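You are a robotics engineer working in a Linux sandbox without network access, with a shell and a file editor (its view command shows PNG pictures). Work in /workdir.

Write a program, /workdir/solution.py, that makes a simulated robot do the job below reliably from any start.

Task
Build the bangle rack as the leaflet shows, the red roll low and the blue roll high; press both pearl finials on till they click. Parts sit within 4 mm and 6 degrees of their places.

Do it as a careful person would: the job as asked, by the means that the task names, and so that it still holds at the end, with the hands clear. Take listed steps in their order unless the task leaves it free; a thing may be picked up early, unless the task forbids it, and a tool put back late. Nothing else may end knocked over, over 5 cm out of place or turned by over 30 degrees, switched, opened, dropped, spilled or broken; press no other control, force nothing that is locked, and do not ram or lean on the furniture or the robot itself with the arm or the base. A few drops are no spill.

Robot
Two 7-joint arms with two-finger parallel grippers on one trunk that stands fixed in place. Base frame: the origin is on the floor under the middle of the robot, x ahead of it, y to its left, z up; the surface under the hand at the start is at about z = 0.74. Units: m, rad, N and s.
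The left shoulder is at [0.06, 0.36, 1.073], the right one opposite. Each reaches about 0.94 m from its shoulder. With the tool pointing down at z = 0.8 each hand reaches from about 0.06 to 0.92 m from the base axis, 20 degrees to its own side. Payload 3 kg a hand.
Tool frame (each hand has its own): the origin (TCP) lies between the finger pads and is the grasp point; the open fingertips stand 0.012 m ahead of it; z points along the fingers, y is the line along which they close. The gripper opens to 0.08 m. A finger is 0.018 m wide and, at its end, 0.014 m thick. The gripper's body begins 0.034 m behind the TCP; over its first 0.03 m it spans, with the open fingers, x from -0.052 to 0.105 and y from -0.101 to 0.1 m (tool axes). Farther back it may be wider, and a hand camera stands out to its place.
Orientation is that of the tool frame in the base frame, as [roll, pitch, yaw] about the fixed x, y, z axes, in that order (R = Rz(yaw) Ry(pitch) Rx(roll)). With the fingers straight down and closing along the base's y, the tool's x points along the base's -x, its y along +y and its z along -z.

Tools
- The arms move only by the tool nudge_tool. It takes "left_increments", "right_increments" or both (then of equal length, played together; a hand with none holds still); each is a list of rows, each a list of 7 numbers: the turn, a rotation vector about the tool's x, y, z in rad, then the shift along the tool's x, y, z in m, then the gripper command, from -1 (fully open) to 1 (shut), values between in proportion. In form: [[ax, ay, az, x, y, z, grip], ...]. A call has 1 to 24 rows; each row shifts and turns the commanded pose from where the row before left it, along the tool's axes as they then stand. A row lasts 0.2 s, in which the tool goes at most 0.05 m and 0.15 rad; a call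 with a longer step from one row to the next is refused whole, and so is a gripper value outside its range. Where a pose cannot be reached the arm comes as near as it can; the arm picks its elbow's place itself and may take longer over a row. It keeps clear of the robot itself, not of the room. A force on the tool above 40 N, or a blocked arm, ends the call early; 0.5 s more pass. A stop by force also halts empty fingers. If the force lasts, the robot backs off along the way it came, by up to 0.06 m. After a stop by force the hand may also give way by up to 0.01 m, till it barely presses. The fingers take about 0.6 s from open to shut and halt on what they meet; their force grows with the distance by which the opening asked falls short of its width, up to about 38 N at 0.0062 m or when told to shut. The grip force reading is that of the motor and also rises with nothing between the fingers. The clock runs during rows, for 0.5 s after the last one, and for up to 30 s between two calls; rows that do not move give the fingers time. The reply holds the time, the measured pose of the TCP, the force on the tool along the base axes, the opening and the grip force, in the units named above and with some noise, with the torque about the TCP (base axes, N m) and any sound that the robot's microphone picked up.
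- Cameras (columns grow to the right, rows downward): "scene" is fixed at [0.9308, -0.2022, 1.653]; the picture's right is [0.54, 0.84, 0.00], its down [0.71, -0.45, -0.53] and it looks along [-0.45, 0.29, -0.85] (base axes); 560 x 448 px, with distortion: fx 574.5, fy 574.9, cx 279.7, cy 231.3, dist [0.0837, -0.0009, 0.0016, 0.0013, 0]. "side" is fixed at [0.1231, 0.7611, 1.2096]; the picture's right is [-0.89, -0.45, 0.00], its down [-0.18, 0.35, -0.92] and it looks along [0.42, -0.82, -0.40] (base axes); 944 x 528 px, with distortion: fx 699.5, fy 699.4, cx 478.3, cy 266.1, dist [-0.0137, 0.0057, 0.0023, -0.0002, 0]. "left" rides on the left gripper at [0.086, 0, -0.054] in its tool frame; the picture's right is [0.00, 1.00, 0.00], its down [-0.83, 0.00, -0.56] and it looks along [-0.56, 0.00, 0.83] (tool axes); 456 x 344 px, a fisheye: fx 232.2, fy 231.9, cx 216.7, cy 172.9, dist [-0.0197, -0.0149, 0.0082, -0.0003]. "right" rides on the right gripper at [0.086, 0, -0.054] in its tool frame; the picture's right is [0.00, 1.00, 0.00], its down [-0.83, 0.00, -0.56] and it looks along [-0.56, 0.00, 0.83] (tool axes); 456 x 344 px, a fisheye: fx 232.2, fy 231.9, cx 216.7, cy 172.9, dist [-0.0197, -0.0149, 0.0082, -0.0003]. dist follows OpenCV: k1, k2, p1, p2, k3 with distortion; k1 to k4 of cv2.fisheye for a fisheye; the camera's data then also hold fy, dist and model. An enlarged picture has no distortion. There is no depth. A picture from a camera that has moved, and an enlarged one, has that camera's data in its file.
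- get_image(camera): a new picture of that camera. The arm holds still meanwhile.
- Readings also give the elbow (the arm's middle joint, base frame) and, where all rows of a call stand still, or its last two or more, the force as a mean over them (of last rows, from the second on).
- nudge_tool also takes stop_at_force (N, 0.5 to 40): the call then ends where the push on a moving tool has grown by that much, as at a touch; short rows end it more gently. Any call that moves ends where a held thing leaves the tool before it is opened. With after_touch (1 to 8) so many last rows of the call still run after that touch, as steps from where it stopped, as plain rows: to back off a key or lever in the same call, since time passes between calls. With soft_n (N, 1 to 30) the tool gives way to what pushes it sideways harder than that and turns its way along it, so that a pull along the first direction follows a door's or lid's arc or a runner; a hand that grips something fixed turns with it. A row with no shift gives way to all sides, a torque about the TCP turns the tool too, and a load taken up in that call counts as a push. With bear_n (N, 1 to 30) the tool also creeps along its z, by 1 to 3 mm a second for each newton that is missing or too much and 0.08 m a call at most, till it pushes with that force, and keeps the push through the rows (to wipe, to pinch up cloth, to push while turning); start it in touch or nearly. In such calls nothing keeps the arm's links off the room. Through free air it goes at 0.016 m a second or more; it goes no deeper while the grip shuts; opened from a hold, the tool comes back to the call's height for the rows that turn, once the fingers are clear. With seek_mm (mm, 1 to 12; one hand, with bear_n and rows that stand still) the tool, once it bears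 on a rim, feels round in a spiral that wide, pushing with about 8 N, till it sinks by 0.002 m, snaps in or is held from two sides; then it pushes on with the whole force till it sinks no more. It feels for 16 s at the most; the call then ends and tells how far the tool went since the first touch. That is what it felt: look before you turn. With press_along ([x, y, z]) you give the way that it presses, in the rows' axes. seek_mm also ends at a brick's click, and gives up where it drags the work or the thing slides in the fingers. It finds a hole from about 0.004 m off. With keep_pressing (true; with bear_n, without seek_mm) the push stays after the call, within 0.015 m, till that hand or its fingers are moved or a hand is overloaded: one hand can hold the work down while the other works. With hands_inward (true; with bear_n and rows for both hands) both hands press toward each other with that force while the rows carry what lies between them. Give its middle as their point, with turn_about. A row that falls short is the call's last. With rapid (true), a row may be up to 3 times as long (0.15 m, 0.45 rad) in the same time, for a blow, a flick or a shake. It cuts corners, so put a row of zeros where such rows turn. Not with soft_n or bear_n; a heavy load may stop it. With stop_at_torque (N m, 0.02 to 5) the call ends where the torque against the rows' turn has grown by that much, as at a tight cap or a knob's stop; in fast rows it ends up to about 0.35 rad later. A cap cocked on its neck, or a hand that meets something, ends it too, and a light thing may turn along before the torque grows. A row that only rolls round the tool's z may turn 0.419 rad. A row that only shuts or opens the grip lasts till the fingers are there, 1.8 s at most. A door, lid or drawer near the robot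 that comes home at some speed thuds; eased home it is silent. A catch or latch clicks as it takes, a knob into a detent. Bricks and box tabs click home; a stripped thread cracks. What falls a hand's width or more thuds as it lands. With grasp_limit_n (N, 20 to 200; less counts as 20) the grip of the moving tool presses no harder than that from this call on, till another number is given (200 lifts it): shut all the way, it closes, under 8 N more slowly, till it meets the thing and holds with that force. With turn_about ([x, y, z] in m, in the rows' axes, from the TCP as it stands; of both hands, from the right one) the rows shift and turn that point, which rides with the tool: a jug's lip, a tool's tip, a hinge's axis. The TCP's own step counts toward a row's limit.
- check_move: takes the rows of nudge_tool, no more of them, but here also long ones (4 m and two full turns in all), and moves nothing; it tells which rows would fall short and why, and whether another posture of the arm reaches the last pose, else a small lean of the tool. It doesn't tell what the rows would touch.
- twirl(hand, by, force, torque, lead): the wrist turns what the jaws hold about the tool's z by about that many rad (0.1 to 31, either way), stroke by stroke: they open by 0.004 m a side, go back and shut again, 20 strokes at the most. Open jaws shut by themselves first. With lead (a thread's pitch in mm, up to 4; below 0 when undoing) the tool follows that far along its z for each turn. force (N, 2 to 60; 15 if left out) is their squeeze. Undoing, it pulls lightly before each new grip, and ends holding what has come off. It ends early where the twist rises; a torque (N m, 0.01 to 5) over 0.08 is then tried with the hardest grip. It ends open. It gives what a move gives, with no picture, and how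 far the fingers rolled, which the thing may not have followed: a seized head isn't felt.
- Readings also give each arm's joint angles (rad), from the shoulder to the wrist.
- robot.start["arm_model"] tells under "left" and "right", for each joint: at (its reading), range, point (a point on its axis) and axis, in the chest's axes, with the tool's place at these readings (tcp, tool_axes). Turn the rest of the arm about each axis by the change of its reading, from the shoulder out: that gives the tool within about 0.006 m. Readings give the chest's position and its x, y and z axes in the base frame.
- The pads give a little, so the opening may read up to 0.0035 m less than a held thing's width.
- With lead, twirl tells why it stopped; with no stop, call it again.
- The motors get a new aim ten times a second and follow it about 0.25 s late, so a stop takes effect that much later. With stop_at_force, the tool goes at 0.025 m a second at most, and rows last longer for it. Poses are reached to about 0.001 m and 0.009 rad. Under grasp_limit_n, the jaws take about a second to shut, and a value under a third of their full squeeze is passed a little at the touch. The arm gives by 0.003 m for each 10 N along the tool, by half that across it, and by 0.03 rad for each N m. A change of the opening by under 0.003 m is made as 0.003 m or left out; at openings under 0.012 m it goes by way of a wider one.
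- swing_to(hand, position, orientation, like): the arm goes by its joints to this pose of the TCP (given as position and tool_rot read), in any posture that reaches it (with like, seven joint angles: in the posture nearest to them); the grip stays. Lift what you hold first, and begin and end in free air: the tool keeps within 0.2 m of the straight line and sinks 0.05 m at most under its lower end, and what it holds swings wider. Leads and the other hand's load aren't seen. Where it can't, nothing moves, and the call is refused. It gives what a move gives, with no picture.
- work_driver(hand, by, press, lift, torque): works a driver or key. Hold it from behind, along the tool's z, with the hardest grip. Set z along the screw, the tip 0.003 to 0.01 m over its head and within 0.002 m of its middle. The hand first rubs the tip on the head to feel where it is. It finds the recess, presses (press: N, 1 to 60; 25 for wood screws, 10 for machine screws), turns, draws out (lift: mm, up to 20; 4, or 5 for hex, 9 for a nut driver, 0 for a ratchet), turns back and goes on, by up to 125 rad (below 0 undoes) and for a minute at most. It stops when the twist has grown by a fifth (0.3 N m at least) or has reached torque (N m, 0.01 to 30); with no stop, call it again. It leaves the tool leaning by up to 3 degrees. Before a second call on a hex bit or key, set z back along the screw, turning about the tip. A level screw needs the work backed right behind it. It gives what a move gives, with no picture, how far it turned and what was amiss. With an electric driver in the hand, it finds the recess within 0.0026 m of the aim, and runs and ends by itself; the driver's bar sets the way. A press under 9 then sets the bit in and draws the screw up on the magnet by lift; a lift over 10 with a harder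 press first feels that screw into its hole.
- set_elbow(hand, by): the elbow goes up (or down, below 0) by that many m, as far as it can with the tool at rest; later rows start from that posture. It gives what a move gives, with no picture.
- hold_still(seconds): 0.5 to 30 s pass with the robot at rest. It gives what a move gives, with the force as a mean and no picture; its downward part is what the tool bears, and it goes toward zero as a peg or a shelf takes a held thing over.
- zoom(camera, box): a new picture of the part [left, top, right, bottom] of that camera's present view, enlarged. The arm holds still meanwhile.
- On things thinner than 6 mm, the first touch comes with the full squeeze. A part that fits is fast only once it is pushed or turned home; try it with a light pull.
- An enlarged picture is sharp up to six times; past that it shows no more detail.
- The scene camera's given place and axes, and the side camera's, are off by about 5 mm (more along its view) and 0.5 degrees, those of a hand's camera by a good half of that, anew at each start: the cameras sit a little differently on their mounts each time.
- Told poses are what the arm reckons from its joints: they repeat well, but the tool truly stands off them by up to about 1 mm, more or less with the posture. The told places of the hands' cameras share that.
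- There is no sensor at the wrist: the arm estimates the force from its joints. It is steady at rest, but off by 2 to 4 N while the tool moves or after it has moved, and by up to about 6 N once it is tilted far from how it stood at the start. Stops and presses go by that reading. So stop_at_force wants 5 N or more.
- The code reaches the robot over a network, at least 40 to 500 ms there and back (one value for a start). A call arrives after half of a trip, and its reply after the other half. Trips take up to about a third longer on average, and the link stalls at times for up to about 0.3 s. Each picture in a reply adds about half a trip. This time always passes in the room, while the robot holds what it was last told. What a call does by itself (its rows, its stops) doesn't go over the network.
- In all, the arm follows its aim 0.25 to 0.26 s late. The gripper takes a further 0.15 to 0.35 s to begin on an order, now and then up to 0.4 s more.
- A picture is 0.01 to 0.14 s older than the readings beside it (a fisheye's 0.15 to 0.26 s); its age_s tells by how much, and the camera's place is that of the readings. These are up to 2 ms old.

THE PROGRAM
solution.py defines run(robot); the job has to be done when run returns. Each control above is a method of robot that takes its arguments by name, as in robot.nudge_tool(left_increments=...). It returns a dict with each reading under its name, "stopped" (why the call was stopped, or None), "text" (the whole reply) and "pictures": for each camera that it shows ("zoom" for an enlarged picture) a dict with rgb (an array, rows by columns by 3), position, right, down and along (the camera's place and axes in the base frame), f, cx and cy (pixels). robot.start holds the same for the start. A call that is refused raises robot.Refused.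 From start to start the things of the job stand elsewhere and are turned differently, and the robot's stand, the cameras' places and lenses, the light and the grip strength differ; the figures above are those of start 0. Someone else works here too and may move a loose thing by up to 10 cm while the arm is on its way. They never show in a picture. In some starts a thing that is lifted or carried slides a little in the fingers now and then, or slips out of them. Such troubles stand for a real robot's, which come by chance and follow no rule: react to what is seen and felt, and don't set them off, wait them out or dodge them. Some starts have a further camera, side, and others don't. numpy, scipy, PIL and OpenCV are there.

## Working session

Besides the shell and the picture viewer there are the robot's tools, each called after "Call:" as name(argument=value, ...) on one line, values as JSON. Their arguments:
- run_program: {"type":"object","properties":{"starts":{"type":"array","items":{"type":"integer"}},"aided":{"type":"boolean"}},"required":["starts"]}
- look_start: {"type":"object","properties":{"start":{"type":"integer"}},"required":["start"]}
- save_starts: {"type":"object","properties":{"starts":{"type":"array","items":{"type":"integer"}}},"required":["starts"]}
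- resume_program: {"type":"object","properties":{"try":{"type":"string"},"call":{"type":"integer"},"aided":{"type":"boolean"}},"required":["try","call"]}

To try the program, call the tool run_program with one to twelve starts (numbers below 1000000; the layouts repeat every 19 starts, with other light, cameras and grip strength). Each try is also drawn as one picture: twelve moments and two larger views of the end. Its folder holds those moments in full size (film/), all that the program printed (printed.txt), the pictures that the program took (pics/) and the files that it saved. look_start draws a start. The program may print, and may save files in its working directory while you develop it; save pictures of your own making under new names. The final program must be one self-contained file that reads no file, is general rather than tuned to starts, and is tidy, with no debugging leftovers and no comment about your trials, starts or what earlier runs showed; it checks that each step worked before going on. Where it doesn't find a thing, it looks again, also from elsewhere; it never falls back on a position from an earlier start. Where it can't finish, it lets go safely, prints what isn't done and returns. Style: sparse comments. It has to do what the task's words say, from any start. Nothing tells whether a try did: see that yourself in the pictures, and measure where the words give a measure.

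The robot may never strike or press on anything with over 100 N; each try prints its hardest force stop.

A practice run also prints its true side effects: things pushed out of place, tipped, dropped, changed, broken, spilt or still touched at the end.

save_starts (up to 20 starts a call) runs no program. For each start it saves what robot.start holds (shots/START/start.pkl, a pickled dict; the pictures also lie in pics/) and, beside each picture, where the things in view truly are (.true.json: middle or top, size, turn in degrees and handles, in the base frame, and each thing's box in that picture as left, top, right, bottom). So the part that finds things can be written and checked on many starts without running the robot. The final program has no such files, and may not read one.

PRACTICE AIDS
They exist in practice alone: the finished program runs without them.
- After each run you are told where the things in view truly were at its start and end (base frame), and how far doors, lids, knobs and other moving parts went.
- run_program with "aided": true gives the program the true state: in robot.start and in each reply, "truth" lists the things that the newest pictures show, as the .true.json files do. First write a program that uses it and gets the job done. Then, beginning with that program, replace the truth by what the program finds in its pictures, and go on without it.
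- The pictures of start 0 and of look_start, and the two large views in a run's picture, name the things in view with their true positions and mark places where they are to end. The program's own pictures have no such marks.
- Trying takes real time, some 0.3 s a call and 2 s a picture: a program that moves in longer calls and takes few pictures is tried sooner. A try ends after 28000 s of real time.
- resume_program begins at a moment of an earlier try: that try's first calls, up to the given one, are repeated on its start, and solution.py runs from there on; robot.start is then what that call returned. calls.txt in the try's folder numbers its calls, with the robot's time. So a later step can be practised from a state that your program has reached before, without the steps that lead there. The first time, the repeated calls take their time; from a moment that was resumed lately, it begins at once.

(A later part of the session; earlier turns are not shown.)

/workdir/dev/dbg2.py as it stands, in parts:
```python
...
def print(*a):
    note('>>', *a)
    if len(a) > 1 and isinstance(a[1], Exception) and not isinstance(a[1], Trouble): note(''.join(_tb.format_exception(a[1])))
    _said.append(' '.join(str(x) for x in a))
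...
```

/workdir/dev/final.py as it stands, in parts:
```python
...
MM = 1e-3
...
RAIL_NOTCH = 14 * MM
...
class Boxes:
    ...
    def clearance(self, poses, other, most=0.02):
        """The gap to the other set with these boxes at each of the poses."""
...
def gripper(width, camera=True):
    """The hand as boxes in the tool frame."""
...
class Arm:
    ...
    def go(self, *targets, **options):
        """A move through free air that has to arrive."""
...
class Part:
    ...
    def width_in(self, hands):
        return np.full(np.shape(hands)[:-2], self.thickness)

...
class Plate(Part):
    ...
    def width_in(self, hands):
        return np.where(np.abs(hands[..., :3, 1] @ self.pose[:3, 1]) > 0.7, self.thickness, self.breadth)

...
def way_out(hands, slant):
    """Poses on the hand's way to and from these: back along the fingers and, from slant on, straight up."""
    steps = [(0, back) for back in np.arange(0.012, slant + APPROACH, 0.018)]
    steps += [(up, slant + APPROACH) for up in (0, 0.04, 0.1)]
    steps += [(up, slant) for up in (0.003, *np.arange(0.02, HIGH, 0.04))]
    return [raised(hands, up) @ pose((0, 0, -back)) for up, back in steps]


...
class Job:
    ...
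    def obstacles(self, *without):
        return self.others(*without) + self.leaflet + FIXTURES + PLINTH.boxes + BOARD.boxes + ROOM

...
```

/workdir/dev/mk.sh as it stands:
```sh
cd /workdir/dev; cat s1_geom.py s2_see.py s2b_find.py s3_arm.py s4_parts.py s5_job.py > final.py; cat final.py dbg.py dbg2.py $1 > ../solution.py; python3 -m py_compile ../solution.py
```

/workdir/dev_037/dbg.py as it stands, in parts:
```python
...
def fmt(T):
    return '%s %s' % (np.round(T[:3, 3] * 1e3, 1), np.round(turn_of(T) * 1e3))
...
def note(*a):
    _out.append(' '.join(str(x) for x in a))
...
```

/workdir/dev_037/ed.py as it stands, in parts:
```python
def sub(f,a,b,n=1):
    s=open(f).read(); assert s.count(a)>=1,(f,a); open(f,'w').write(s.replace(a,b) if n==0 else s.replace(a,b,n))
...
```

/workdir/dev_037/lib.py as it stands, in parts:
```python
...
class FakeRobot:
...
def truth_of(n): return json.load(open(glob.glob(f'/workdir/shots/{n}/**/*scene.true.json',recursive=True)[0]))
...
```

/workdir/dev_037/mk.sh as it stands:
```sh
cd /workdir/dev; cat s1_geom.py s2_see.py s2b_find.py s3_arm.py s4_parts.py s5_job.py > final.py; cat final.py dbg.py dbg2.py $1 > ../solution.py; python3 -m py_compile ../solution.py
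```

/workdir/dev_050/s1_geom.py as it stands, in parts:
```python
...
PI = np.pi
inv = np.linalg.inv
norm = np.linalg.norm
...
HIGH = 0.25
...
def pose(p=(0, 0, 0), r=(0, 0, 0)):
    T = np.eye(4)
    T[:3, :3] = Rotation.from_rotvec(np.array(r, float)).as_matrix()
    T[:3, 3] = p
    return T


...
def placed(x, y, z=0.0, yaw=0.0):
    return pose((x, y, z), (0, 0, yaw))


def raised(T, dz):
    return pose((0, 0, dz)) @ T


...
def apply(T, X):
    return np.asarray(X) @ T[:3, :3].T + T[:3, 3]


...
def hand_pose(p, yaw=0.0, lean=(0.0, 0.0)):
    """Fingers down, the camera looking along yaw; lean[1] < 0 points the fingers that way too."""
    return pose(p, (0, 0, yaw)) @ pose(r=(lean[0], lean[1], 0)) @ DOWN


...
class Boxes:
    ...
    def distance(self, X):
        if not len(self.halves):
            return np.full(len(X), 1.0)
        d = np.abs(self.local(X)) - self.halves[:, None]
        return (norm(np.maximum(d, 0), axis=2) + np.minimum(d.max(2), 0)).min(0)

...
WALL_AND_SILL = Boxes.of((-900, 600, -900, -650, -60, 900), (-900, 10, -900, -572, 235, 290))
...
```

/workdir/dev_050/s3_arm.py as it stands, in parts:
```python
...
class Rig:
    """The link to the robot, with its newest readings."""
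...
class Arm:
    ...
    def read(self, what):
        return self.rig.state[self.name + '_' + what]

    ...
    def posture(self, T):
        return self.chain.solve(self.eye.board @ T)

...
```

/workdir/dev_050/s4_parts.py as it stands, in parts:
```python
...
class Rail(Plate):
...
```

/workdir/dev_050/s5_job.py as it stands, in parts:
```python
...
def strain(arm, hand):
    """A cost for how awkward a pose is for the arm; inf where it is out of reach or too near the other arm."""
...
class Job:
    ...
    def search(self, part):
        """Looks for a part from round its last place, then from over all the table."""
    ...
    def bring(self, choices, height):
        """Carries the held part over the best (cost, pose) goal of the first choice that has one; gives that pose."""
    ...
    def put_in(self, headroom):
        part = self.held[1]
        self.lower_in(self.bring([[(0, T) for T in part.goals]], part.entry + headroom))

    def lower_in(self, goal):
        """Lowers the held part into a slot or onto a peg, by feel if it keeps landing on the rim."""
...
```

```bash
cd /workdir/dev; cat > t71.py <<'E'
exec(open('/workdir/dev/lib.py').read())
fr=FakeRobot(50002)
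rig=Rig(fr)
tr=truth_of(50002)
for t in (tr if isinstance(tr,list) else tr.get('things',tr)): print(t)
E
python3 t71.py | cut -c1-250; grep -n "BOARD_HEIGHT\b" s1_geom.py s2_see.py | head; grep -n "def find_board" -A30 s5_job.py
```

```text
{'name': 'rack end', 'centre': [0.633, 0.09, 0.822], 'size': [0.008, 0.13, 0.141], 'yaw': -90.0, 'tilt': 0, 'foot_top_z': [0.752, 0.893], 'box': [90, 313, 180, 379]}
{'name': 'rack end', 'centre': [0.623, -0.21, 0.822], 'size': [0.008, 0.13, 0.141], 'yaw': 90.0, 'tilt': 0, 'foot_top_z': [0.752, 0.893], 'box': [226, 170, 295, 230]}
{'name': 'tie rail', 'centre': [0.478, -0.06, 0.766], 'size': [0.19, 0.004, 0.028], 'yaw': -90.0, 'tilt': 0, 'foot_top_z': [0.752, 0.78], 'box': [276, 280, 315, 334]}
{'name': 'bangle roll', 'centre': [0.573, 0.136, 0.767], 'size': [0.182, 0.03, 0.03], 'yaw': 167.0, 'tilt': 34, 'foot_top_z': [0.746, 0.788], 'box': [118, 353, 197, 450]}
{'name': 'bangle roll', 'centre': [0.532, -0.26, 0.767], 'size': [0.182, 0.03, 0.03], 'yaw': -169.0, 'tilt': 27, 'foot_top_z': [0.747, 0.787], 'box': [277, 192, 373, 238]}
{'name': 'pearl finial', 'centre': [0.706, -0.032, 0.76], 'size': [0.018, 0.018, 0.016], 'yaw': 39.0, 'tilt': 0, 'foot_top_z': [0.752, 0.768], 'box': [154, 260, 165, 272]}
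{'name': 'pearl finial', 'centre': [0.655, -0.337, 0.76], 'size': [0.018, 0.018, 0.016], 'yaw': 154.0, 'tilt': 0, 'foot_top_z': [0.752, 0.768], 'box': [283, 141, 294, 152]}
{'name': 'rack plinth', 'centre': [0.588, -0.06, 0.763], 'size': [0.2, 0.14, 0.022], 'yaw': -90.0, 'tilt': 0, 'foot_top_z': [0.752, 0.774], 'box': [153, 220, 295, 361]}
{'name': 'grey work board', 'centre': [0.588, -0.06, 0.755], 'size': [0.56, 0.28, 0.03], 'yaw': -90.0, 'tilt': 0, 'foot_top_z': [0.74, 0.77], 'box': [47, 126, 388, 467]}
s1_geom.py:20:BOARD_HEIGHT = 0.752
224:    def find_board(self):
225-        """With the scene camera and, unless that shows it plainly, with the hands from high over the table."""
226-        eyes = [self.rig.scene] + [arm.eye for arm in self.arms]
227-        for eye in eyes:
228-            eye.board = placed(0, 0, BOARD_HEIGHT)
229-        for arm in self.arms:
230-            arm.park()
231-        grid = np.arange(0.3, 0.8, 0.004), np.arange(-0.3, 0.3, 0.004), np.radians(range(-40, 41, 4))
232-        score, T = match_board(self.rig.picture(self.rig.scene), *grid)
233-        for arm, x in product(self.arms, (0.47, 0.58)):
234-            if score < 0.8:
235-                self.use(arm).swing_over(hand_pose((x, 0.07 * arm.side, 0.33)))
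236-                score, T = max((score, T), match_board(arm.look(), *grid), key=lambda match: match[0])
237-        if score < 0.5:
238-            raise Trouble('the work board is not in sight')
239-        for eye in eyes:
240-            eye.board = eye.board @ T
241-
242-    def follow_board(self):
243-        """The work board lies loose; if it has been shoved, its frame goes along."""
244-        if not all(arm.calibrated for arm in self.arms):
245-            return
246-        view = self.overview((0.04, 0.07 * min(self.arms, key=lambda arm: arm.parked).side))
247-        things, sigma = [(BOARD, np.eye(4)), (PLINTH, np.eye(4))], [0.01, 0.01, 1e-6, 1e-6, 1e-6, 0.04]
248-        fit = view and fit_group([view], things, np.eye(4), sigma, 10 * MM, self.obstacles())
249-        if fit and fit.share > 0.6 and norm(fit.x * [1, 1, 0, 0, 0, 0.1]) > 2 * MM:
250-            for arm in self.arms:
251-                arm.eye.board = arm.eye.board @ fit.motion
252-
253-    def go_to_look(self, arm, T):
254-        try:
```

```bash
cd /workdir/dev; cat > t71.py <<'E'
exec(open('/workdir/dev/lib.py').read())
fr=FakeRobot(50002)
rig=Rig(fr)
for arm in rig.arms: arm.eye.board=placed(0.588,-0.06,0.752)
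L,R=rig.arms
def why(arm,hand):
    q=arm.posture(hand)
    above=None if q is None else arm.posture(raised(hand,max(0.06,HIGH-hand[2,3])))
    if above is None: return 'reach',q
    other=R if arm is L else L
    spine=np.concatenate([arm.chain.spine(q),arm.chain.spine(above)])
    return norm(spine[:,None]-other.spine_at_rest,axis=2).min(), WALL_AND_SILL.distance(apply(inv(arm.eye.board),spine)).min(), np.round(q,2), np.round(above,2)
print(L.chain.low,L.chain.high)
for g in Rail.goals:
  for yaw in (0,PI):
    for x in (0.012,0,-0.012):
      for z in (0.019,):
        h=g@hand_pose((0,0,z),yaw)@pose((x,0,0))
        print(np.round(h[:3,3],3),np.round(h[:3,0],1),[ (round(strain(a,h),2)) for a in (L,R)],why(L,h))
E
python3 t71.py | cut -c1-250
```

```text
[-2.74234 -1.60788 -2.74234  0.22472 -2.74234 -0.45596 -3.14774] [2.74234 1.60788 2.74234 2.91687 2.74234 3.00414 1.57694]
[-0.     0.012  0.108] [-0.  1. -0.] [0.0, inf] (np.float64(0.3722465988257996), np.float64(0.584088572313648), array([ 0.66,  0.62,  0.  ,  1.74, -0.  ,  0.78, -0.91]), array([ 0.66,  0.42,  0.  ,  1.67, -0.  ,  1.05, -0.91]))
[0.    0.    0.108] [-0.  1. -0.] [0.0, inf] (np.float64(0.36159668927240934), np.float64(0.5721274053326535), array([ 0.67,  0.64,  0.  ,  1.71, -0.  ,  0.79, -0.9 ]), array([ 0.67,  0.44,  0.  ,  1.63, -0.  ,  1.07, -0.9 ]))
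[ 0.    -0.012  0.108] [-0.  1. -0.] [np.float64(0.02), inf] (np.float64(0.3510367866776255), np.float64(0.5601808417844811), array([ 0.69,  0.66,  0.  ,  1.67, -0.  ,  0.81, -0.88]), array([ 0.69,  0.47,  0.  ,  1.59, -0.  ,  1.08, -0.88]))
[ 0.    -0.012  0.108] [ 0. -1. -0.] [inf, 0.0] ('reach', None)
[0.    0.    0.108] [ 0. -1. -0.] [inf, 0.0] ('reach', None)
[-0.     0.012  0.108] [ 0. -1. -0.] [inf, np.float64(0.02)] ('reach', None)
[-0.    -0.012  0.108] [-0. -1. -0.] [inf, 0.0] ('reach', None)
[0.    0.    0.108] [-0. -1. -0.] [inf, 0.0] ('reach', None)
[0.    0.012 0.108] [-0. -1. -0.] [inf, np.float64(0.02)] ('reach', None)
[0.    0.012 0.108] [ 0.  1. -0.] [0.0, inf] (np.float64(0.3722465988257996), np.float64(0.584088572313648), array([ 0.66,  0.62,  0.  ,  1.74, -0.  ,  0.78, -0.91]), array([ 0.66,  0.42,  0.  ,  1.67, -0.  ,  1.05, -0.91]))
[0.    0.    0.108] [ 0.  1. -0.] [0.0, inf] (np.float64(0.36159668927240946), np.float64(0.5721274053326535), array([ 0.67,  0.64,  0.  ,  1.71, -0.  ,  0.79, -0.9 ]), array([ 0.67,  0.44,  0.  ,  1.63, -0.  ,  1.07, -0.9 ]))
[-0.    -0.012  0.108] [ 0.  1. -0.] [np.float64(0.02), inf] (np.float64(0.35103678667762545), np.float64(0.5601808417844811), array([ 0.69,  0.66,  0.  ,  1.67, -0.  ,  0.81, -0.88]), array([ 0.69,  0.47,  0.  ,  1.59, -0.  ,  1.08, -0.88]))
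```

```bash
cd /workdir/dev; cat dbg.py dbg2.py | head -150; grep -n "def in_hand" -A28 s4_parts.py
```

```text
import pickle as _pickle, time as _time
LOG = []
def fmt(T):
    return '%s %s' % (np.round(T[:3, 3] * 1e3, 1), np.round(turn_of(T) * 1e3))
class Spy:
    def __init__(self, robot):
        self._r = robot; self.start = robot.start; self.Refused = robot.Refused; self.n = 0; self.truth = robot.start.get('truth')
    def __getattr__(self, name):
        def f(**k):
            self.n += 1
            if self.n > 1500: raise RuntimeError('too many calls')
            r = getattr(self._r, name)(**k)
            if r.get('truth'): self.truth = r['truth']
            if name not in ('zoom', 'get_image', 'check_move'):
                known = ('t:', 'left_', 'right_', 'chest', 'stops so far', 'left joints allow', 'right joints allow')
                extra = [l for l in r['text'].split('\n') if not l.startswith(known)]
                if extra and not (len(extra) == 1 and 'as much as was asked' in extra[0]): note('   #%d' % self.n, name, [e.replace("the force on the tool changed by as much as was asked; the commanded pose now lies on the row's line, as far along as the tool got", 'TOUCH') for e in extra])
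            return r
        return f
_picture = Rig.picture
def _logged(self, eye, box=None):
    v = _picture(self, eye, box)
    LOG.append(dict(n=getattr(self.robot, 'n', 0), cam=eye.name, picture=v.picture, told=v.told, board=eye.board.copy(), mount=eye.mount.copy(), hands=(v.hands.frames, v.hands.halves),
                    arms={a.name: (a.tool, a.width, a.camera_in_tool, a.eye.board.copy(), a.eye.mount.copy()) for a in self.arms}, truth=getattr(self.robot, 'truth', None)))
    return v
Rig.picture = _logged
def save_log():
    _pickle.dump(LOG, open('log.pkl', 'wb'))
_out = []
def note(*a):
    _out.append(' '.join(str(x) for x in a))
def save_notes():
    open('notes.txt', 'w').write('\n'.join(_out) + '\n')
import traceback as _tb
_J = {}
def _truth_err(part):
    job = _J['job']; tr = job.rig.robot.truth
    if not tr or part.pose is None or 'P' not in _J: return ''
    key = {End: 'rack end', Rail: 'tie rail', BangleRoll: 'bangle roll', Finial: 'pearl finial'}[type(part)]
    c = apply(part.pose, {End: (0.005, 0, 0.0705), Rail: (0, 0, 0.014)}.get(type(part), (0, 0, 0)))
    ts = [(np.array(t['centre']) - _J['P'], t) for t in tr if t['name'] == key]
    if not ts: return 'est %s no truth' % np.round(c * 1e3, 1)
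    p, t = min(ts, key=lambda x: norm(x[0] - c))
    return 'est %s err %s yaw %s tilt %s' % (np.round(c * 1e3, 1), np.round((c - p) * 1e3, 1), t['yaw'], t['tilt'])
def _wrap(cls, name, after):
    f = getattr(cls, name)
    def g(self, *a, **k):
        t0 = _time.process_time()
        r = f(self, *a, **k)
        s = after(self, r, *a)
        dt = _time.process_time() - t0
        if s is not None: note('#%d t%.0f %s %s%s' % (_J['job'].rig.robot.n, _J['job'].rig.state['t'], name, s, ' cpu%.1f' % dt if dt > 1.5 else ''))
        return r
    setattr(cls, name, g)
def _p(part): return '%s L%d sh %.2f %s' % (part.name, len(LOG) - 1, _J.get('sh', -1), _truth_err(part)) if 'job' in _J else None
def _plan(p): return None if p is None else '%s c%.2f hand %s w%.3f to %s t%.0f' % (p.arm.name, p.cost, np.round(p.arm.coordinates(p.hand) * [1e3, 1e3, 1e3, 1, 1, 1], 1), p.opening, np.round(p.goal[:2, 3] * 1e3), np.degrees(np.arccos(p.goal[2, 2].clip(-1, 1))))
def _hold(job):
    a, part = job.held
    return '%s tool %s F %s w %.4f grip %s' % (_p(part), np.round(a.tool[:3, 3] * 1e3, 1), a.force, a.width, np.round(job.grip[:3, 3] * 1e3, 1))
_wrap(Job, 'spot', lambda s, r, part, *a: '%s %s' % (r, _p(part)))
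_wrap(Job, 'study', lambda s, r, part, *a: None if isinstance(part, Finial) else '%s %s off %.1f' % (r, _p(part), part.off(part.goals) * 1e3))
_wrap(Job, 'study_finial', lambda s, r, part: '%s %s hole %s' % (r, _p(part), None if part.pose is None else np.round(np.degrees(part.tilt))))
_take = Job.take
def _take2(self, part, plan):
    note('#%d take %s %s' % (self.rig.robot.n, part.name, _plan(plan))); return _take(self, part, plan)
Job.take = _take2
_wrap(Job, 'clear_ahead', lambda s, r: '')
_wrap(Job, 'check_hold', lambda s, r: _hold(s))
_wrap(Arm, 'touch', lambda s, r, *a: '%s tool %s F %s' % (r, np.round(s.tool[:3, 3] * 1e3, 1), s.force))
_wrap(Job, 'seen_goal', lambda s, r, goal: 'L%d sh %.2f shift %s' % (len(LOG) - 1, _J.get('sh', -1), np.round((r[:3, 3] - goal[:3, 3]) * 1e3, 1)))
_wrap(Job, 'build', lambda s, r, part: '%s done %s' % (part.name, part.done))
_wrap(Job, 'mount', lambda s, r, part: 'done %s' % part.done)
_wrap(Job, 'in_the_way', lambda s, r, part: str([p.name for p in r]))
_wrap(Arm, 'easy_way', lambda s, r, *a: None if r else 'False held %s' % bool(_J['job'].held))
_wrap(Job, 'recover', lambda s, r: '')
_wrap(Job, 'inspect', lambda s, r: str([p.done for p in s.parts]))
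_wrap(Job, 'confirm', lambda s, r, arm, part: _p(part))
_wrap(Job, 'press_on', lambda s, r, *a: '')
_wrap(Job, 'bring', lambda s, r, *a: fmt(r))
_wrap(Arm, 'push', lambda s, r, T, f, *a: '%s tool %s F %s' % (r, np.round(s.tool[:3, 3] * 1e3, 1), s.force) if f > 10 else None)
_wrap(Arm, 'calibrate', lambda s, r: '%s sh %.2f board %s' % (s.name, _J.get('sh', -1), fmt(pose(-_J.get('P', np.zeros(3))) @ s.eye.board)))
_wrap(Arm, 'seek', lambda s, r, *a: 'tool %s' % np.round(s.tool[:3, 3] * 1e3, 1))
_fh = find_hole
def find_hole(sg, b):
    r = _fh(sg, b); p, miss = meeting(sg)
    note('      hole n%d tilt %.0f dark %.3f h %.1f miss %.1f' % (len(sg), np.degrees(np.arccos(-r[0][2])), r[1], (p[2] - surface_at(p)) * 1e3, miss * 1e3)); return r
_init = Job.__init__
def _init2(self, robot):
    _init(self, robot); _J['job'] = self
    for t in robot.truth or []:
        if t['name'] == 'rack plinth': _J['P'] = np.array(t['centre']) - [0, 0, 0.011]
Job.__init__ = _init2
_pic2 = Rig.picture
def _pic3(self, eye, box=None):
    v = _pic2(self, eye, box)
    job = _J['job']
    LOG[-1].update(parts=[(p.name, None if p.pose is None else p.pose.copy()) for p in job.parts], P=_J.get('P'), fixed=(job.obstacles(*job.parts).frames, job.obstacles(*job.parts).halves), leaflet=(job.leaflet.frames, job.leaflet.halves), done=[p.done for p in job.parts], held=job.held and job.parts.index(job.held[1]), grip=getattr(job, 'grip', None))
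    note_elbow(self)
    return v
Rig.picture = _pic3
def note_elbow(rig):
    for a in rig.arms:
        e = a.read('elbow')
        if abs(e[1]) > 0.53: note('ELBOW', a.name, e, a.read('joint angles'))
_print = print
_said = []
def print(*a):
    note('>>', *a)
    if len(a) > 1 and isinstance(a[1], Exception) and not isinstance(a[1], Trouble): note(''.join(_tb.format_exception(a[1])))
    _said.append(' '.join(str(x) for x in a))
_run = run
def run(robot):
    np.set_printoptions(suppress=True, linewidth=200)
    try: _run(Spy(robot))
    except Exception: note(_tb.format_exc()); _print(_tb.format_exc()[-500:])
    finally:
        import resource; note('maxrss', resource.getrusage(0).ru_maxrss // 1000, 'cpu', round(_time.process_time()))
        save_notes(); save_log()
        _print(' | '.join(s[:70] for s in _said if not s.startswith('done'))[-400:])
_wrap(Job, 'sweep', lambda s, r, part: '%s %s' % (r, _p(part)))
_fi = Fit.__init__
def _fi2(self, *a, **k):
    _fi(self, *a, **k); _J['sh'] = self.share
Fit.__init__ = _fi2
_fb = Job.follow_board
def _fb2(self):
    before = [a.eye.board.copy() for a in self.arms]
    n = len(LOG)
    _fb(self)
    if len(LOG) > n:
        note('#%d follow_board L%d sh %.2f moved %s' % (self.rig.robot.n, len(LOG) - 1, _J.get('sh', -1), fmt(inv(before[0]) @ self.arms[0].eye.board)))
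Job.follow_board = _fb2
_mb = match_board
def match_board(*a):
    r = _mb(*a); note('   match_board %.2f %s' % (r[0], fmt(r[1]))); return r
109:    def in_hand(self, view, tool, blockers):
110-        """Corrects the pose of the held part, which may have slid or swung in the fingers."""
111-        view, pinch = self.prepared(view), tool @ pose((0, 0, 0.6 * TIP))
112-
113-        def fits_from(swings, sigma):
114-            for slid, swing in product(self.slides, swings):
115-                guess = raised(self.pose, -slid)
116-                fit = fit_group([view], [(self.shape, guess)], pinch, sigma, 3 * MM, blockers, (0, 0, 0, *swing, 0))
117-                fit.pose = fit.motion @ guess
118-                yield fit.share - 2 * norm(fit.pose[:3, 3] - self.pose[:3, 3]) - 0.2 * norm(fit.x[3:]), fit
119-
120-        fits = list(fits_from([(0, 0)], self.hand_sigma))
121-        if max(fit.share for _, fit in fits) < 0.85:
122-            fits += fits_from(self.swings, self.swing_sigma)
123-        fit = max(fits, key=lambda f: f[0])[1]
124-        if fit.share > 0.5:
125-            self.pose = fit.pose
126-        return fit.share > 0.5
127-
128-    def off(self, goals):
129-        """How far the part's far points are from the nearest of these poses."""
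130-        return min(norm(apply(T, self.shape.points) - self.points, axis=1).max() for T in goals)
131-
132-
133-class Plate(Part):
134-    """It is taken by its faces or, where it has fallen flat, across its edges."""
135-    most_tilt = 1.6
136-    swings = list(product((0, 0.14, -0.14, 0.28, -0.28), (0, 0.12, -0.12)))
137-    swing_sigma = [0.006, 0.0015, 0.012, 0.12, 0.15, 0.04]
--
380:    def in_hand(self, view, tool, blockers):
381-        about, sigma = frame(tool[:3, :3].T, self.middle), [0.003, 0.0004, 0.004, 1e-6, 1e-6, 1e-6]
382-        fits = [fit_group([view], [(PEARL, self.pose)], about, sigma, 1.5 * MM, blockers, (0, 0, z * MM, 0, 0, 0))
383-                for z in (0, 2.5, -2.5, 5, -5, 7.5)]
384-        fit = max(fits, key=lambda f: f.share - 20 * norm(f.x[:3]))
385-        if fit.share > 0.5:
386-            self.pose = fit.motion @ self.pose
387-        return fit.share > 0.5
388-
389-    def off(self, goals):
390-        return min([norm(T[:3, 3] - self.middle) for T in goals], default=np.inf)
391-
392-    def grasps(self):
393-        if self.tilt > 0.3:
394-            way = np.arctan2(-self.pose[1, 2], -self.pose[0, 2]) if self.tilt < 3.1 else YAWS
395-            return (self.grasps_at(np.append(way, way + PI), np.radians([0, -12, 12, -23, 23, 33, 42]), 0.5)
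396-                    + [(cost + 1, T, w) for cost, T, w in self.grasps_at(YAWS, (0, 0.25, -0.25), 2)])
397-        return self.grasps_at(YAWS, (0, 0.17, -0.17, 0.35, -0.35), 2)
398-
399-    def grasps_at(self, yaws, leans, lean_cost):
400-        height, out = min(self.middle[2] - surface_at(self.middle), PEARL_R), []
401-        for lean in leans:
402-            depth = min(TIP - (height - 1.3 * MM - 8 * MM * abs(np.sin(lean))) / np.cos(lean), 9 * MM)
403-            out += [(lean_cost * abs(lean) + 150 * abs(x) + 40 * (0.034 - opening),
404-                     hand_pose(self.middle, yaw, (0, lean)) @ pose((x, 0, -d)), opening)
405-                    for d in {depth, 8.5 * MM if self.tilt > 0.3 else depth}
406-                    for yaw in yaws for x in (0, 0.003, -0.003) for opening in (0.034, 0.025)]
407-        return out
408-
```

```bash
cd /workdir/dev; cat > extra.py <<'E'
_bring = Job.bring
def _bring2(self, choices, height):
    try:
        return _bring(self, choices, height)
    except Trouble:
        arm, part = self.held
        obst = self.obstacles(part)
        note('BRING FAIL grip', fmt(self.grip), 'pose', fmt(part.pose))
        for _, T in choices[0][:4]:
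            put = T @ inv(self.grip)
            w = part.width_in(arm.tool) + part.play
            note('   put', fmt(put), 'strain', strain(arm, put), 'gap', gripper(w).clearance(put[None], obst, 0.005), 'way', gripper(w).clearance(way_out(put[None], 0), obst, 0.005).min(0))
        raise
Job.bring = _bring2
E
sh mk.sh extra.py; cmp final.py final_050.py && echo same
```

```text
same
```

Call:
run_program(starts=[50002], aided=true)

```text
start 50002: the program ran to its end; ended at 824 s after 451 calls; force stops 0; side effects: none; picture: runs/052_start50002/film.png
truly, at the start (base frame, m): rack end middle [0.633, 0.09, 0.822], turned -90.0 degrees; rack end middle [0.623, -0.21, 0.822], turned 90.0 degrees; tie rail middle [0.478, -0.06, 0.766], turned -90.0 degrees; bangle roll middle [0.573, 0.136, 0.767], turned 167.0 degrees; bangle roll middle [0.532, -0.26, 0.767], turned -169.0 degrees; pearl finial middle [0.706, -0.032, 0.76], turned 39.0 degrees; pearl finial middle [0.655, -0.337, 0.76], turned 154.0 degrees; rack plinth middle [0.588, -0.06, 0.763], turned -90.0 degrees; grey work board middle [0.588, -0.06, 0.755], turned -90.0 degrees
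truly, at the end (base frame, m): rack end middle [0.593, 0.015, 0.826], turned -90.0 degrees; rack end middle [0.593, -0.135, 0.826], turned -90.0 degrees; tie rail middle [0.588, -0.06, 0.855], turned -90.0 degrees; bangle roll middle [0.546, -0.061, 0.839], turned 90.0 degrees; bangle roll middle [0.63, -0.06, 0.879], turned -90.0 degrees; pearl finial middle [0.648, -0.135, 0.897], turned 39.0 degrees; pearl finial middle [0.648, 0.015, 0.897], turned 141.0 degrees
trouble: the tie rail cannot be put down as it is held | the rack is built
```

```bash
cd /workdir; cp dev/final_050.py solution.py; grep -n "tie rail\|BRING\|   put" runs/052_start50002/notes.txt | cut -c1-230
```

```text
10:#65 t115 spot True tie rail L16 sh 0.78 est [-110.1   -0.6   14.2] err [-0.1 -0.6  0.2] yaw -90.0 tilt 0 cpu2.8
48:#198 t363 study True tie rail L42 sh 0.92 est [-109.7   -0.2   14.4] err [ 0.3 -0.2  0.4] yaw -90.0 tilt 0 off 141.2
49:#198 take tie rail left c0.61 hand [-109.8   11.8   16.4   -1.6    0.    -0. ] w0.020 to [0. 0.] t0
50:#205 t378 confirm tie rail L43 sh 0.69 est [-110.2    0.2   14.8] err [-0.2  0.2  0.8] yaw -90.0 tilt 0
52:#211 t387 check_hold tie rail L44 sh 0.48 est [-110.4    0.3   47.8] err [-0.4  0.3  3.8] yaw -90.0 tilt 0 tool [-110.2   12.5   46.9] F [-0.6  0.2 -1. ] w 0.0035 grip [-12.   -0.1  13.1]
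53:BRING FAIL grip [-12.   -0.1  13.1] [3138.   -9.  -22.] pose [-110.3    0.5   33.8] [   3.  -19. 1571.]
54:   put [ -0.3 -12.2 101.9] [-2206.  2218.    11.] strain inf gap [0.00126071] way [0.00125888]
55:   put [  0.3  12.2 101.9] [2222. 2210.  -20.] strain 0.0 gap [-0.00047817] way [0.00013317]
56:>> trouble: the tie rail cannot be put down as it is held
57:#214 t390 check_hold tie rail L45 sh 0.50 est [-110.4    0.1   68.2] err [-0.4  0.1  4.2] yaw -90.0 tilt 0 tool [-110.1   12.2   67.2] F [-0.4 -0.3  0.7] w 0.0035 grip [-11.8  -0.2  13. ]
59:#217 t407 check_hold tie rail L46 sh 0.97 est [-109.1    0.6   37.7] err [-0.1  0.6  2.7] yaw -90.0 tilt 1 tool [-109.    12.5   37.8] F [-0.4 -0.2  0. ] w 0.0035 grip [-11.4  -0.   14.4]
62:#224 t417 check_hold tie rail L48 sh 0.94 est [-108.3   -0.5   31.1] err [-0.3  0.5  3.1] yaw -90.0 tilt 2 tool [-108.    11.3   30.3] F [-0.3 -1.   0.5] w 0.0035 grip [-11.3  -0.2  13.6]
63:#227 t420 check_hold tie rail L49 sh 0.95 est [-108.3   -0.5   42.6] err [-0.3  0.5  3.6] yaw -90.0 tilt 2 tool [-108.1   11.3   41.8] F [-2.4  0.5 -2.2] w 0.0035 grip [-11.2  -0.1  13.6]
66:#234 t431 check_hold tie rail L51 sh 0.43 est [-109.8   -0.2   17.8] err [0.2 0.8 3.8] yaw -90.0 tilt 0 tool [-109.6   11.2   17.4] F [-0.3  1.1  0.9] w 0.0035 grip [-10.5  -0.1  14.1]
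69:#250 t459 study True tie rail L54 sh 0.91 est [-109.    -1.1   14.1] err [ 1.  -0.1  0.1] yaw -90.0 tilt 0 off 141.0
70:#250 take tie rail left c0.61 hand [-109.    10.9   16.1   -1.6    0.     0. ] w0.020 to [0. 0.] t0
71:#256 t470 confirm tie rail L55 sh 0.97 est [-109.6   -0.9   16.1] err [0.4 0.1 2.1] yaw -90.0 tilt 0
73:#262 t480 check_hold tie rail L56 sh 0.47 est [-109.6   -1.4   49.3] err [-0.6  0.6  5.3] yaw -90.0 tilt 1 tool [-109.1   11.1   48.4] F [-1.8 -2.1 -2. ] w 0.0035 grip [-12.3  -0.5  13.1]
75:#265 t485 check_hold tie rail L57 sh 0.98 est [  0.6   0.9 150.6] err [-0.4 -0.1  3.6] yaw -90.0 tilt 1 tool [  0.9  13.2 150.6] F [-2.6  0.9 -0.3] w 0.0035 grip [-12.   -0.4  14.1]
78:#272 t496 check_hold tie rail L59 sh 0.94 est [  0.6  -1.2 108. ] err [-0.4  0.8  4. ] yaw -90.0 tilt 1 tool [  1.   10.8 108.2] F [-2.1  0.3  1. ] w 0.0035 grip [-11.5  -0.4  14.4]
79:#282 t515 study True tie rail L61 sh 0.94 est [  1.   -0.6 104. ] err [-0.   0.4  1. ] yaw -90.0 tilt 0 off 1.6
80:#282 t515 build tie rail done True cpu2.8
```

```bash
cd /workdir; python3 - <<'E'
import glob,re,numpy as np,collections
res=collections.defaultdict(list)
for f in sorted(glob.glob('runs/0[3-5]*/notes.txt')):
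    per=collections.defaultdict(list)
    for l in open(f):
        m=re.search(r'check_hold (.*?) L\d+ sh ([\d.]+) est \[(.*?)\] err \[(.*?)\].*tilt (\d+)',l)
        if m:
            e=np.array(m.group(4).split(),float)
            if abs(e).max()<15: per[m.group(1)].append(e[2])
    for k,v in per.items(): res[k].append((np.median(v),max(v),min(v),f))
for k,v in res.items():
    a=np.array([x[:3] for x in v])
    print(k,len(a),'median pct',np.round(np.percentile(a[:,0],[0,10,50,90,100]),1),'max pct',np.round(np.percentile(a[:,1],[50,90,100]),1),'min',np.round(np.percentile(a[:,2],[0,10]),1))
E
grep -l "cannot be put down" runs/*/printed.txt runs/*/notes.txt | awk -F/ '{print $2}' | sort -u | tr '\n' ' '; echo; grep -h "cannot be put down" runs/0[3-5]*/notes.txt | sort | uniq -c
```

```text
left end 66 median pct [-1.1 -0.4  0.1  0.7  0.8] max pct [0.5 1.2 6.9] min [-8.1 -0.9]
right end 65 median pct [-0.7 -0.5  0.1  0.5  0.9] max pct [0.5 1.  1.6] min [-1.6 -0.8]
tie rail 50 median pct [-1.3 -0.4  0.2  1.   3.8] max pct [1.  2.6 9.2] min [-3.7 -1.4]
red roll 22 median pct [-1.7 -0.9 -0.3  0.1  0.5] max pct [0.1 0.7 0.9] min [-1.7 -1.3]
blue roll 22 median pct [-1.6 -0.9 -0.4  0.1  0.5] max pct [0.  0.8 1.3] min [-2.  -1.2]
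finial 26 median pct [-1.6 -0.6 -0.4 -0.   0.4] max pct [0.2 0.8 1.5] min [-1.7 -1.7]
024_start4 026_start1005 028_start1102 050_start50002 052_start50002 
      1 >> trouble: the tie rail cannot be put down as it is held
```

```bash
cd /workdir/dev; cat ed.py; sed -n 1,32p s4_parts.py; grep -n "^class Rail" -A6 s4_parts.py
```

```text
def sub(f,a,b,n=1):
    s=open(f).read(); assert s.count(a)>=1,(f,a); open(f,'w').write(s.replace(a,b) if n==0 else s.replace(a,b,n))
def between(f,a,b,new):
    s=open(f).read(); i=s.index(a); j=s.index(b,i) if b else len(s); open(f,'w').write(s[:i]+new+s[j:])


# ---------------------------------------------------------------- the parts

YAWS = np.arange(24) * PI / 12
SHUT_TIPS = np.array(list(product((-9, 9), (-14, 14), (0, 12)))) * MM
HOLDERS = [placed(0.04, 0.15 * s, 0, yaw) for s in (1, -1) for yaw in (0, PI)]
SLOTS = [placed(0, SLOT_Y * s, SEAT, yaw) for s in (1, -1) for yaw in (0, PI)]
TABLE_SPOTS = [(x, s * y) for s in (1, -1) for x, y in ((-0.03, 0.38), (0.08, 0.38), (0.12, 0.47))] + [(-0.06, 0.47)]


class Part:
    """goals: its poses in the rack; entry: how far it sinks in there; slack: how far off it may sit;
    pinch: the opening asked to hold it; play: how much wider than it the jaws open to let go."""
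    view_elevations, view_distance, most_tilt, pinch = [(0.9, 1.1)], 0.27, 0.8, 0.0
    twins, edge_weight = [np.eye(4)], 0
    loose_sigma = [0.01, 0.01, 0.01, 0.15, 0.1, 0.1]

    def __init__(self, name):
        self.name = name
        self.pose, self.last = None, np.zeros(3)
        self.done = False
        self.failed_grasps, self.rests, self.sweeps = [], [], []
        self.missed_at = np.full(3, np.inf)

    @property
    def boxes(self):
        return Boxes() if self.pose is None else self.shape.boxes.at(self.pose)

    @property
    def points(self):
        return apply(self.pose, self.shape.points)
223:class Rail(Plate):
224-    shape, colour, thickness, breadth, play = RAIL, 'pink', 4 * MM, 28 * MM, 16 * MM
225-    entry, slack, sunk = 2 * RAIL_NOTCH, 4 * MM, 8 * MM
226-    sigma = [0.005, 0.003, 0.002, 0.04, 0.01, 0.02]
227-    hand_sigma = [0.001, 0.001, 0.01, 0.005, 0.04, 0.005]
228-    slides = np.arange(0, 22, 7) * MM
229-    twins = [np.eye(4), pose(r=(PI, 0, 0))]
```

```bash
cd /workdir/dev; python3 - <<'E'
from ed import *
sub('s4_parts.py','''    pinch: the opening asked to hold it; play: how much wider than it the jaws open to let go."""
    view_elevations, view_distance, most_tilt, pinch = [(0.9, 1.1)], 0.27, 0.8, 0.0
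''','''    pinch: the opening asked to hold it; play: how much wider than it the jaws open to let go;
    leeway: how much lower it may hang in the fingers than it seems to."""
    view_elevations, view_distance, most_tilt, pinch, leeway = [(0.9, 1.1)], 0.27, 0.8, 0.0, 0.0
''')
sub('s4_parts.py','''    entry, slack, sunk = 2 * RAIL_NOTCH, 4 * MM, 8 * MM
''','''    entry, slack, sunk, leeway = 2 * RAIL_NOTCH, 4 * MM, 8 * MM, 4 * MM
''')
sub('s5_job.py','''        self.lower_in(self.bring([[(0, T) for T in part.goals]], part.entry + headroom))
''','''        goal = self.bring([[(0, raised(T, up)) for T in part.goals] for up in (0, part.leeway)], part.entry + headroom)
        self.lower_in(min(part.goals, key=lambda T: norm(T - goal)))
''')
E
sh mk.sh; cp final.py ../solution.py; diff final_050.py final.py; awk 'length>120' final.py | wc -l; python3 -m pyflakes ../solution.py 2>&1 | head
```

```text
1209,1210c1209,1211
<     pinch: the opening asked to hold it; play: how much wider than it the jaws open to let go."""
<     view_elevations, view_distance, most_tilt, pinch = [(0.9, 1.1)], 0.27, 0.8, 0.0
---
>     pinch: the opening asked to hold it; play: how much wider than it the jaws open to let go;
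>     leeway: how much lower it may hang in the fingers than it seems to."""
>     view_elevations, view_distance, most_tilt, pinch, leeway = [(0.9, 1.1)], 0.27, 0.8, 0.0, 0.0
1420c1421
<     entry, slack, sunk = 2 * RAIL_NOTCH, 4 * MM, 8 * MM
---
>     entry, slack, sunk, leeway = 2 * RAIL_NOTCH, 4 * MM, 8 * MM, 4 * MM
2129c2130,2131
<         self.lower_in(self.bring([[(0, T) for T in part.goals]], part.entry + headroom))
---
>         goal = self.bring([[(0, raised(T, up)) for T in part.goals] for up in (0, part.leeway)], part.entry + headroom)
>         self.lower_in(min(part.goals, key=lambda T: norm(T - goal)))
0
python3.13: No module named pyflakes
```

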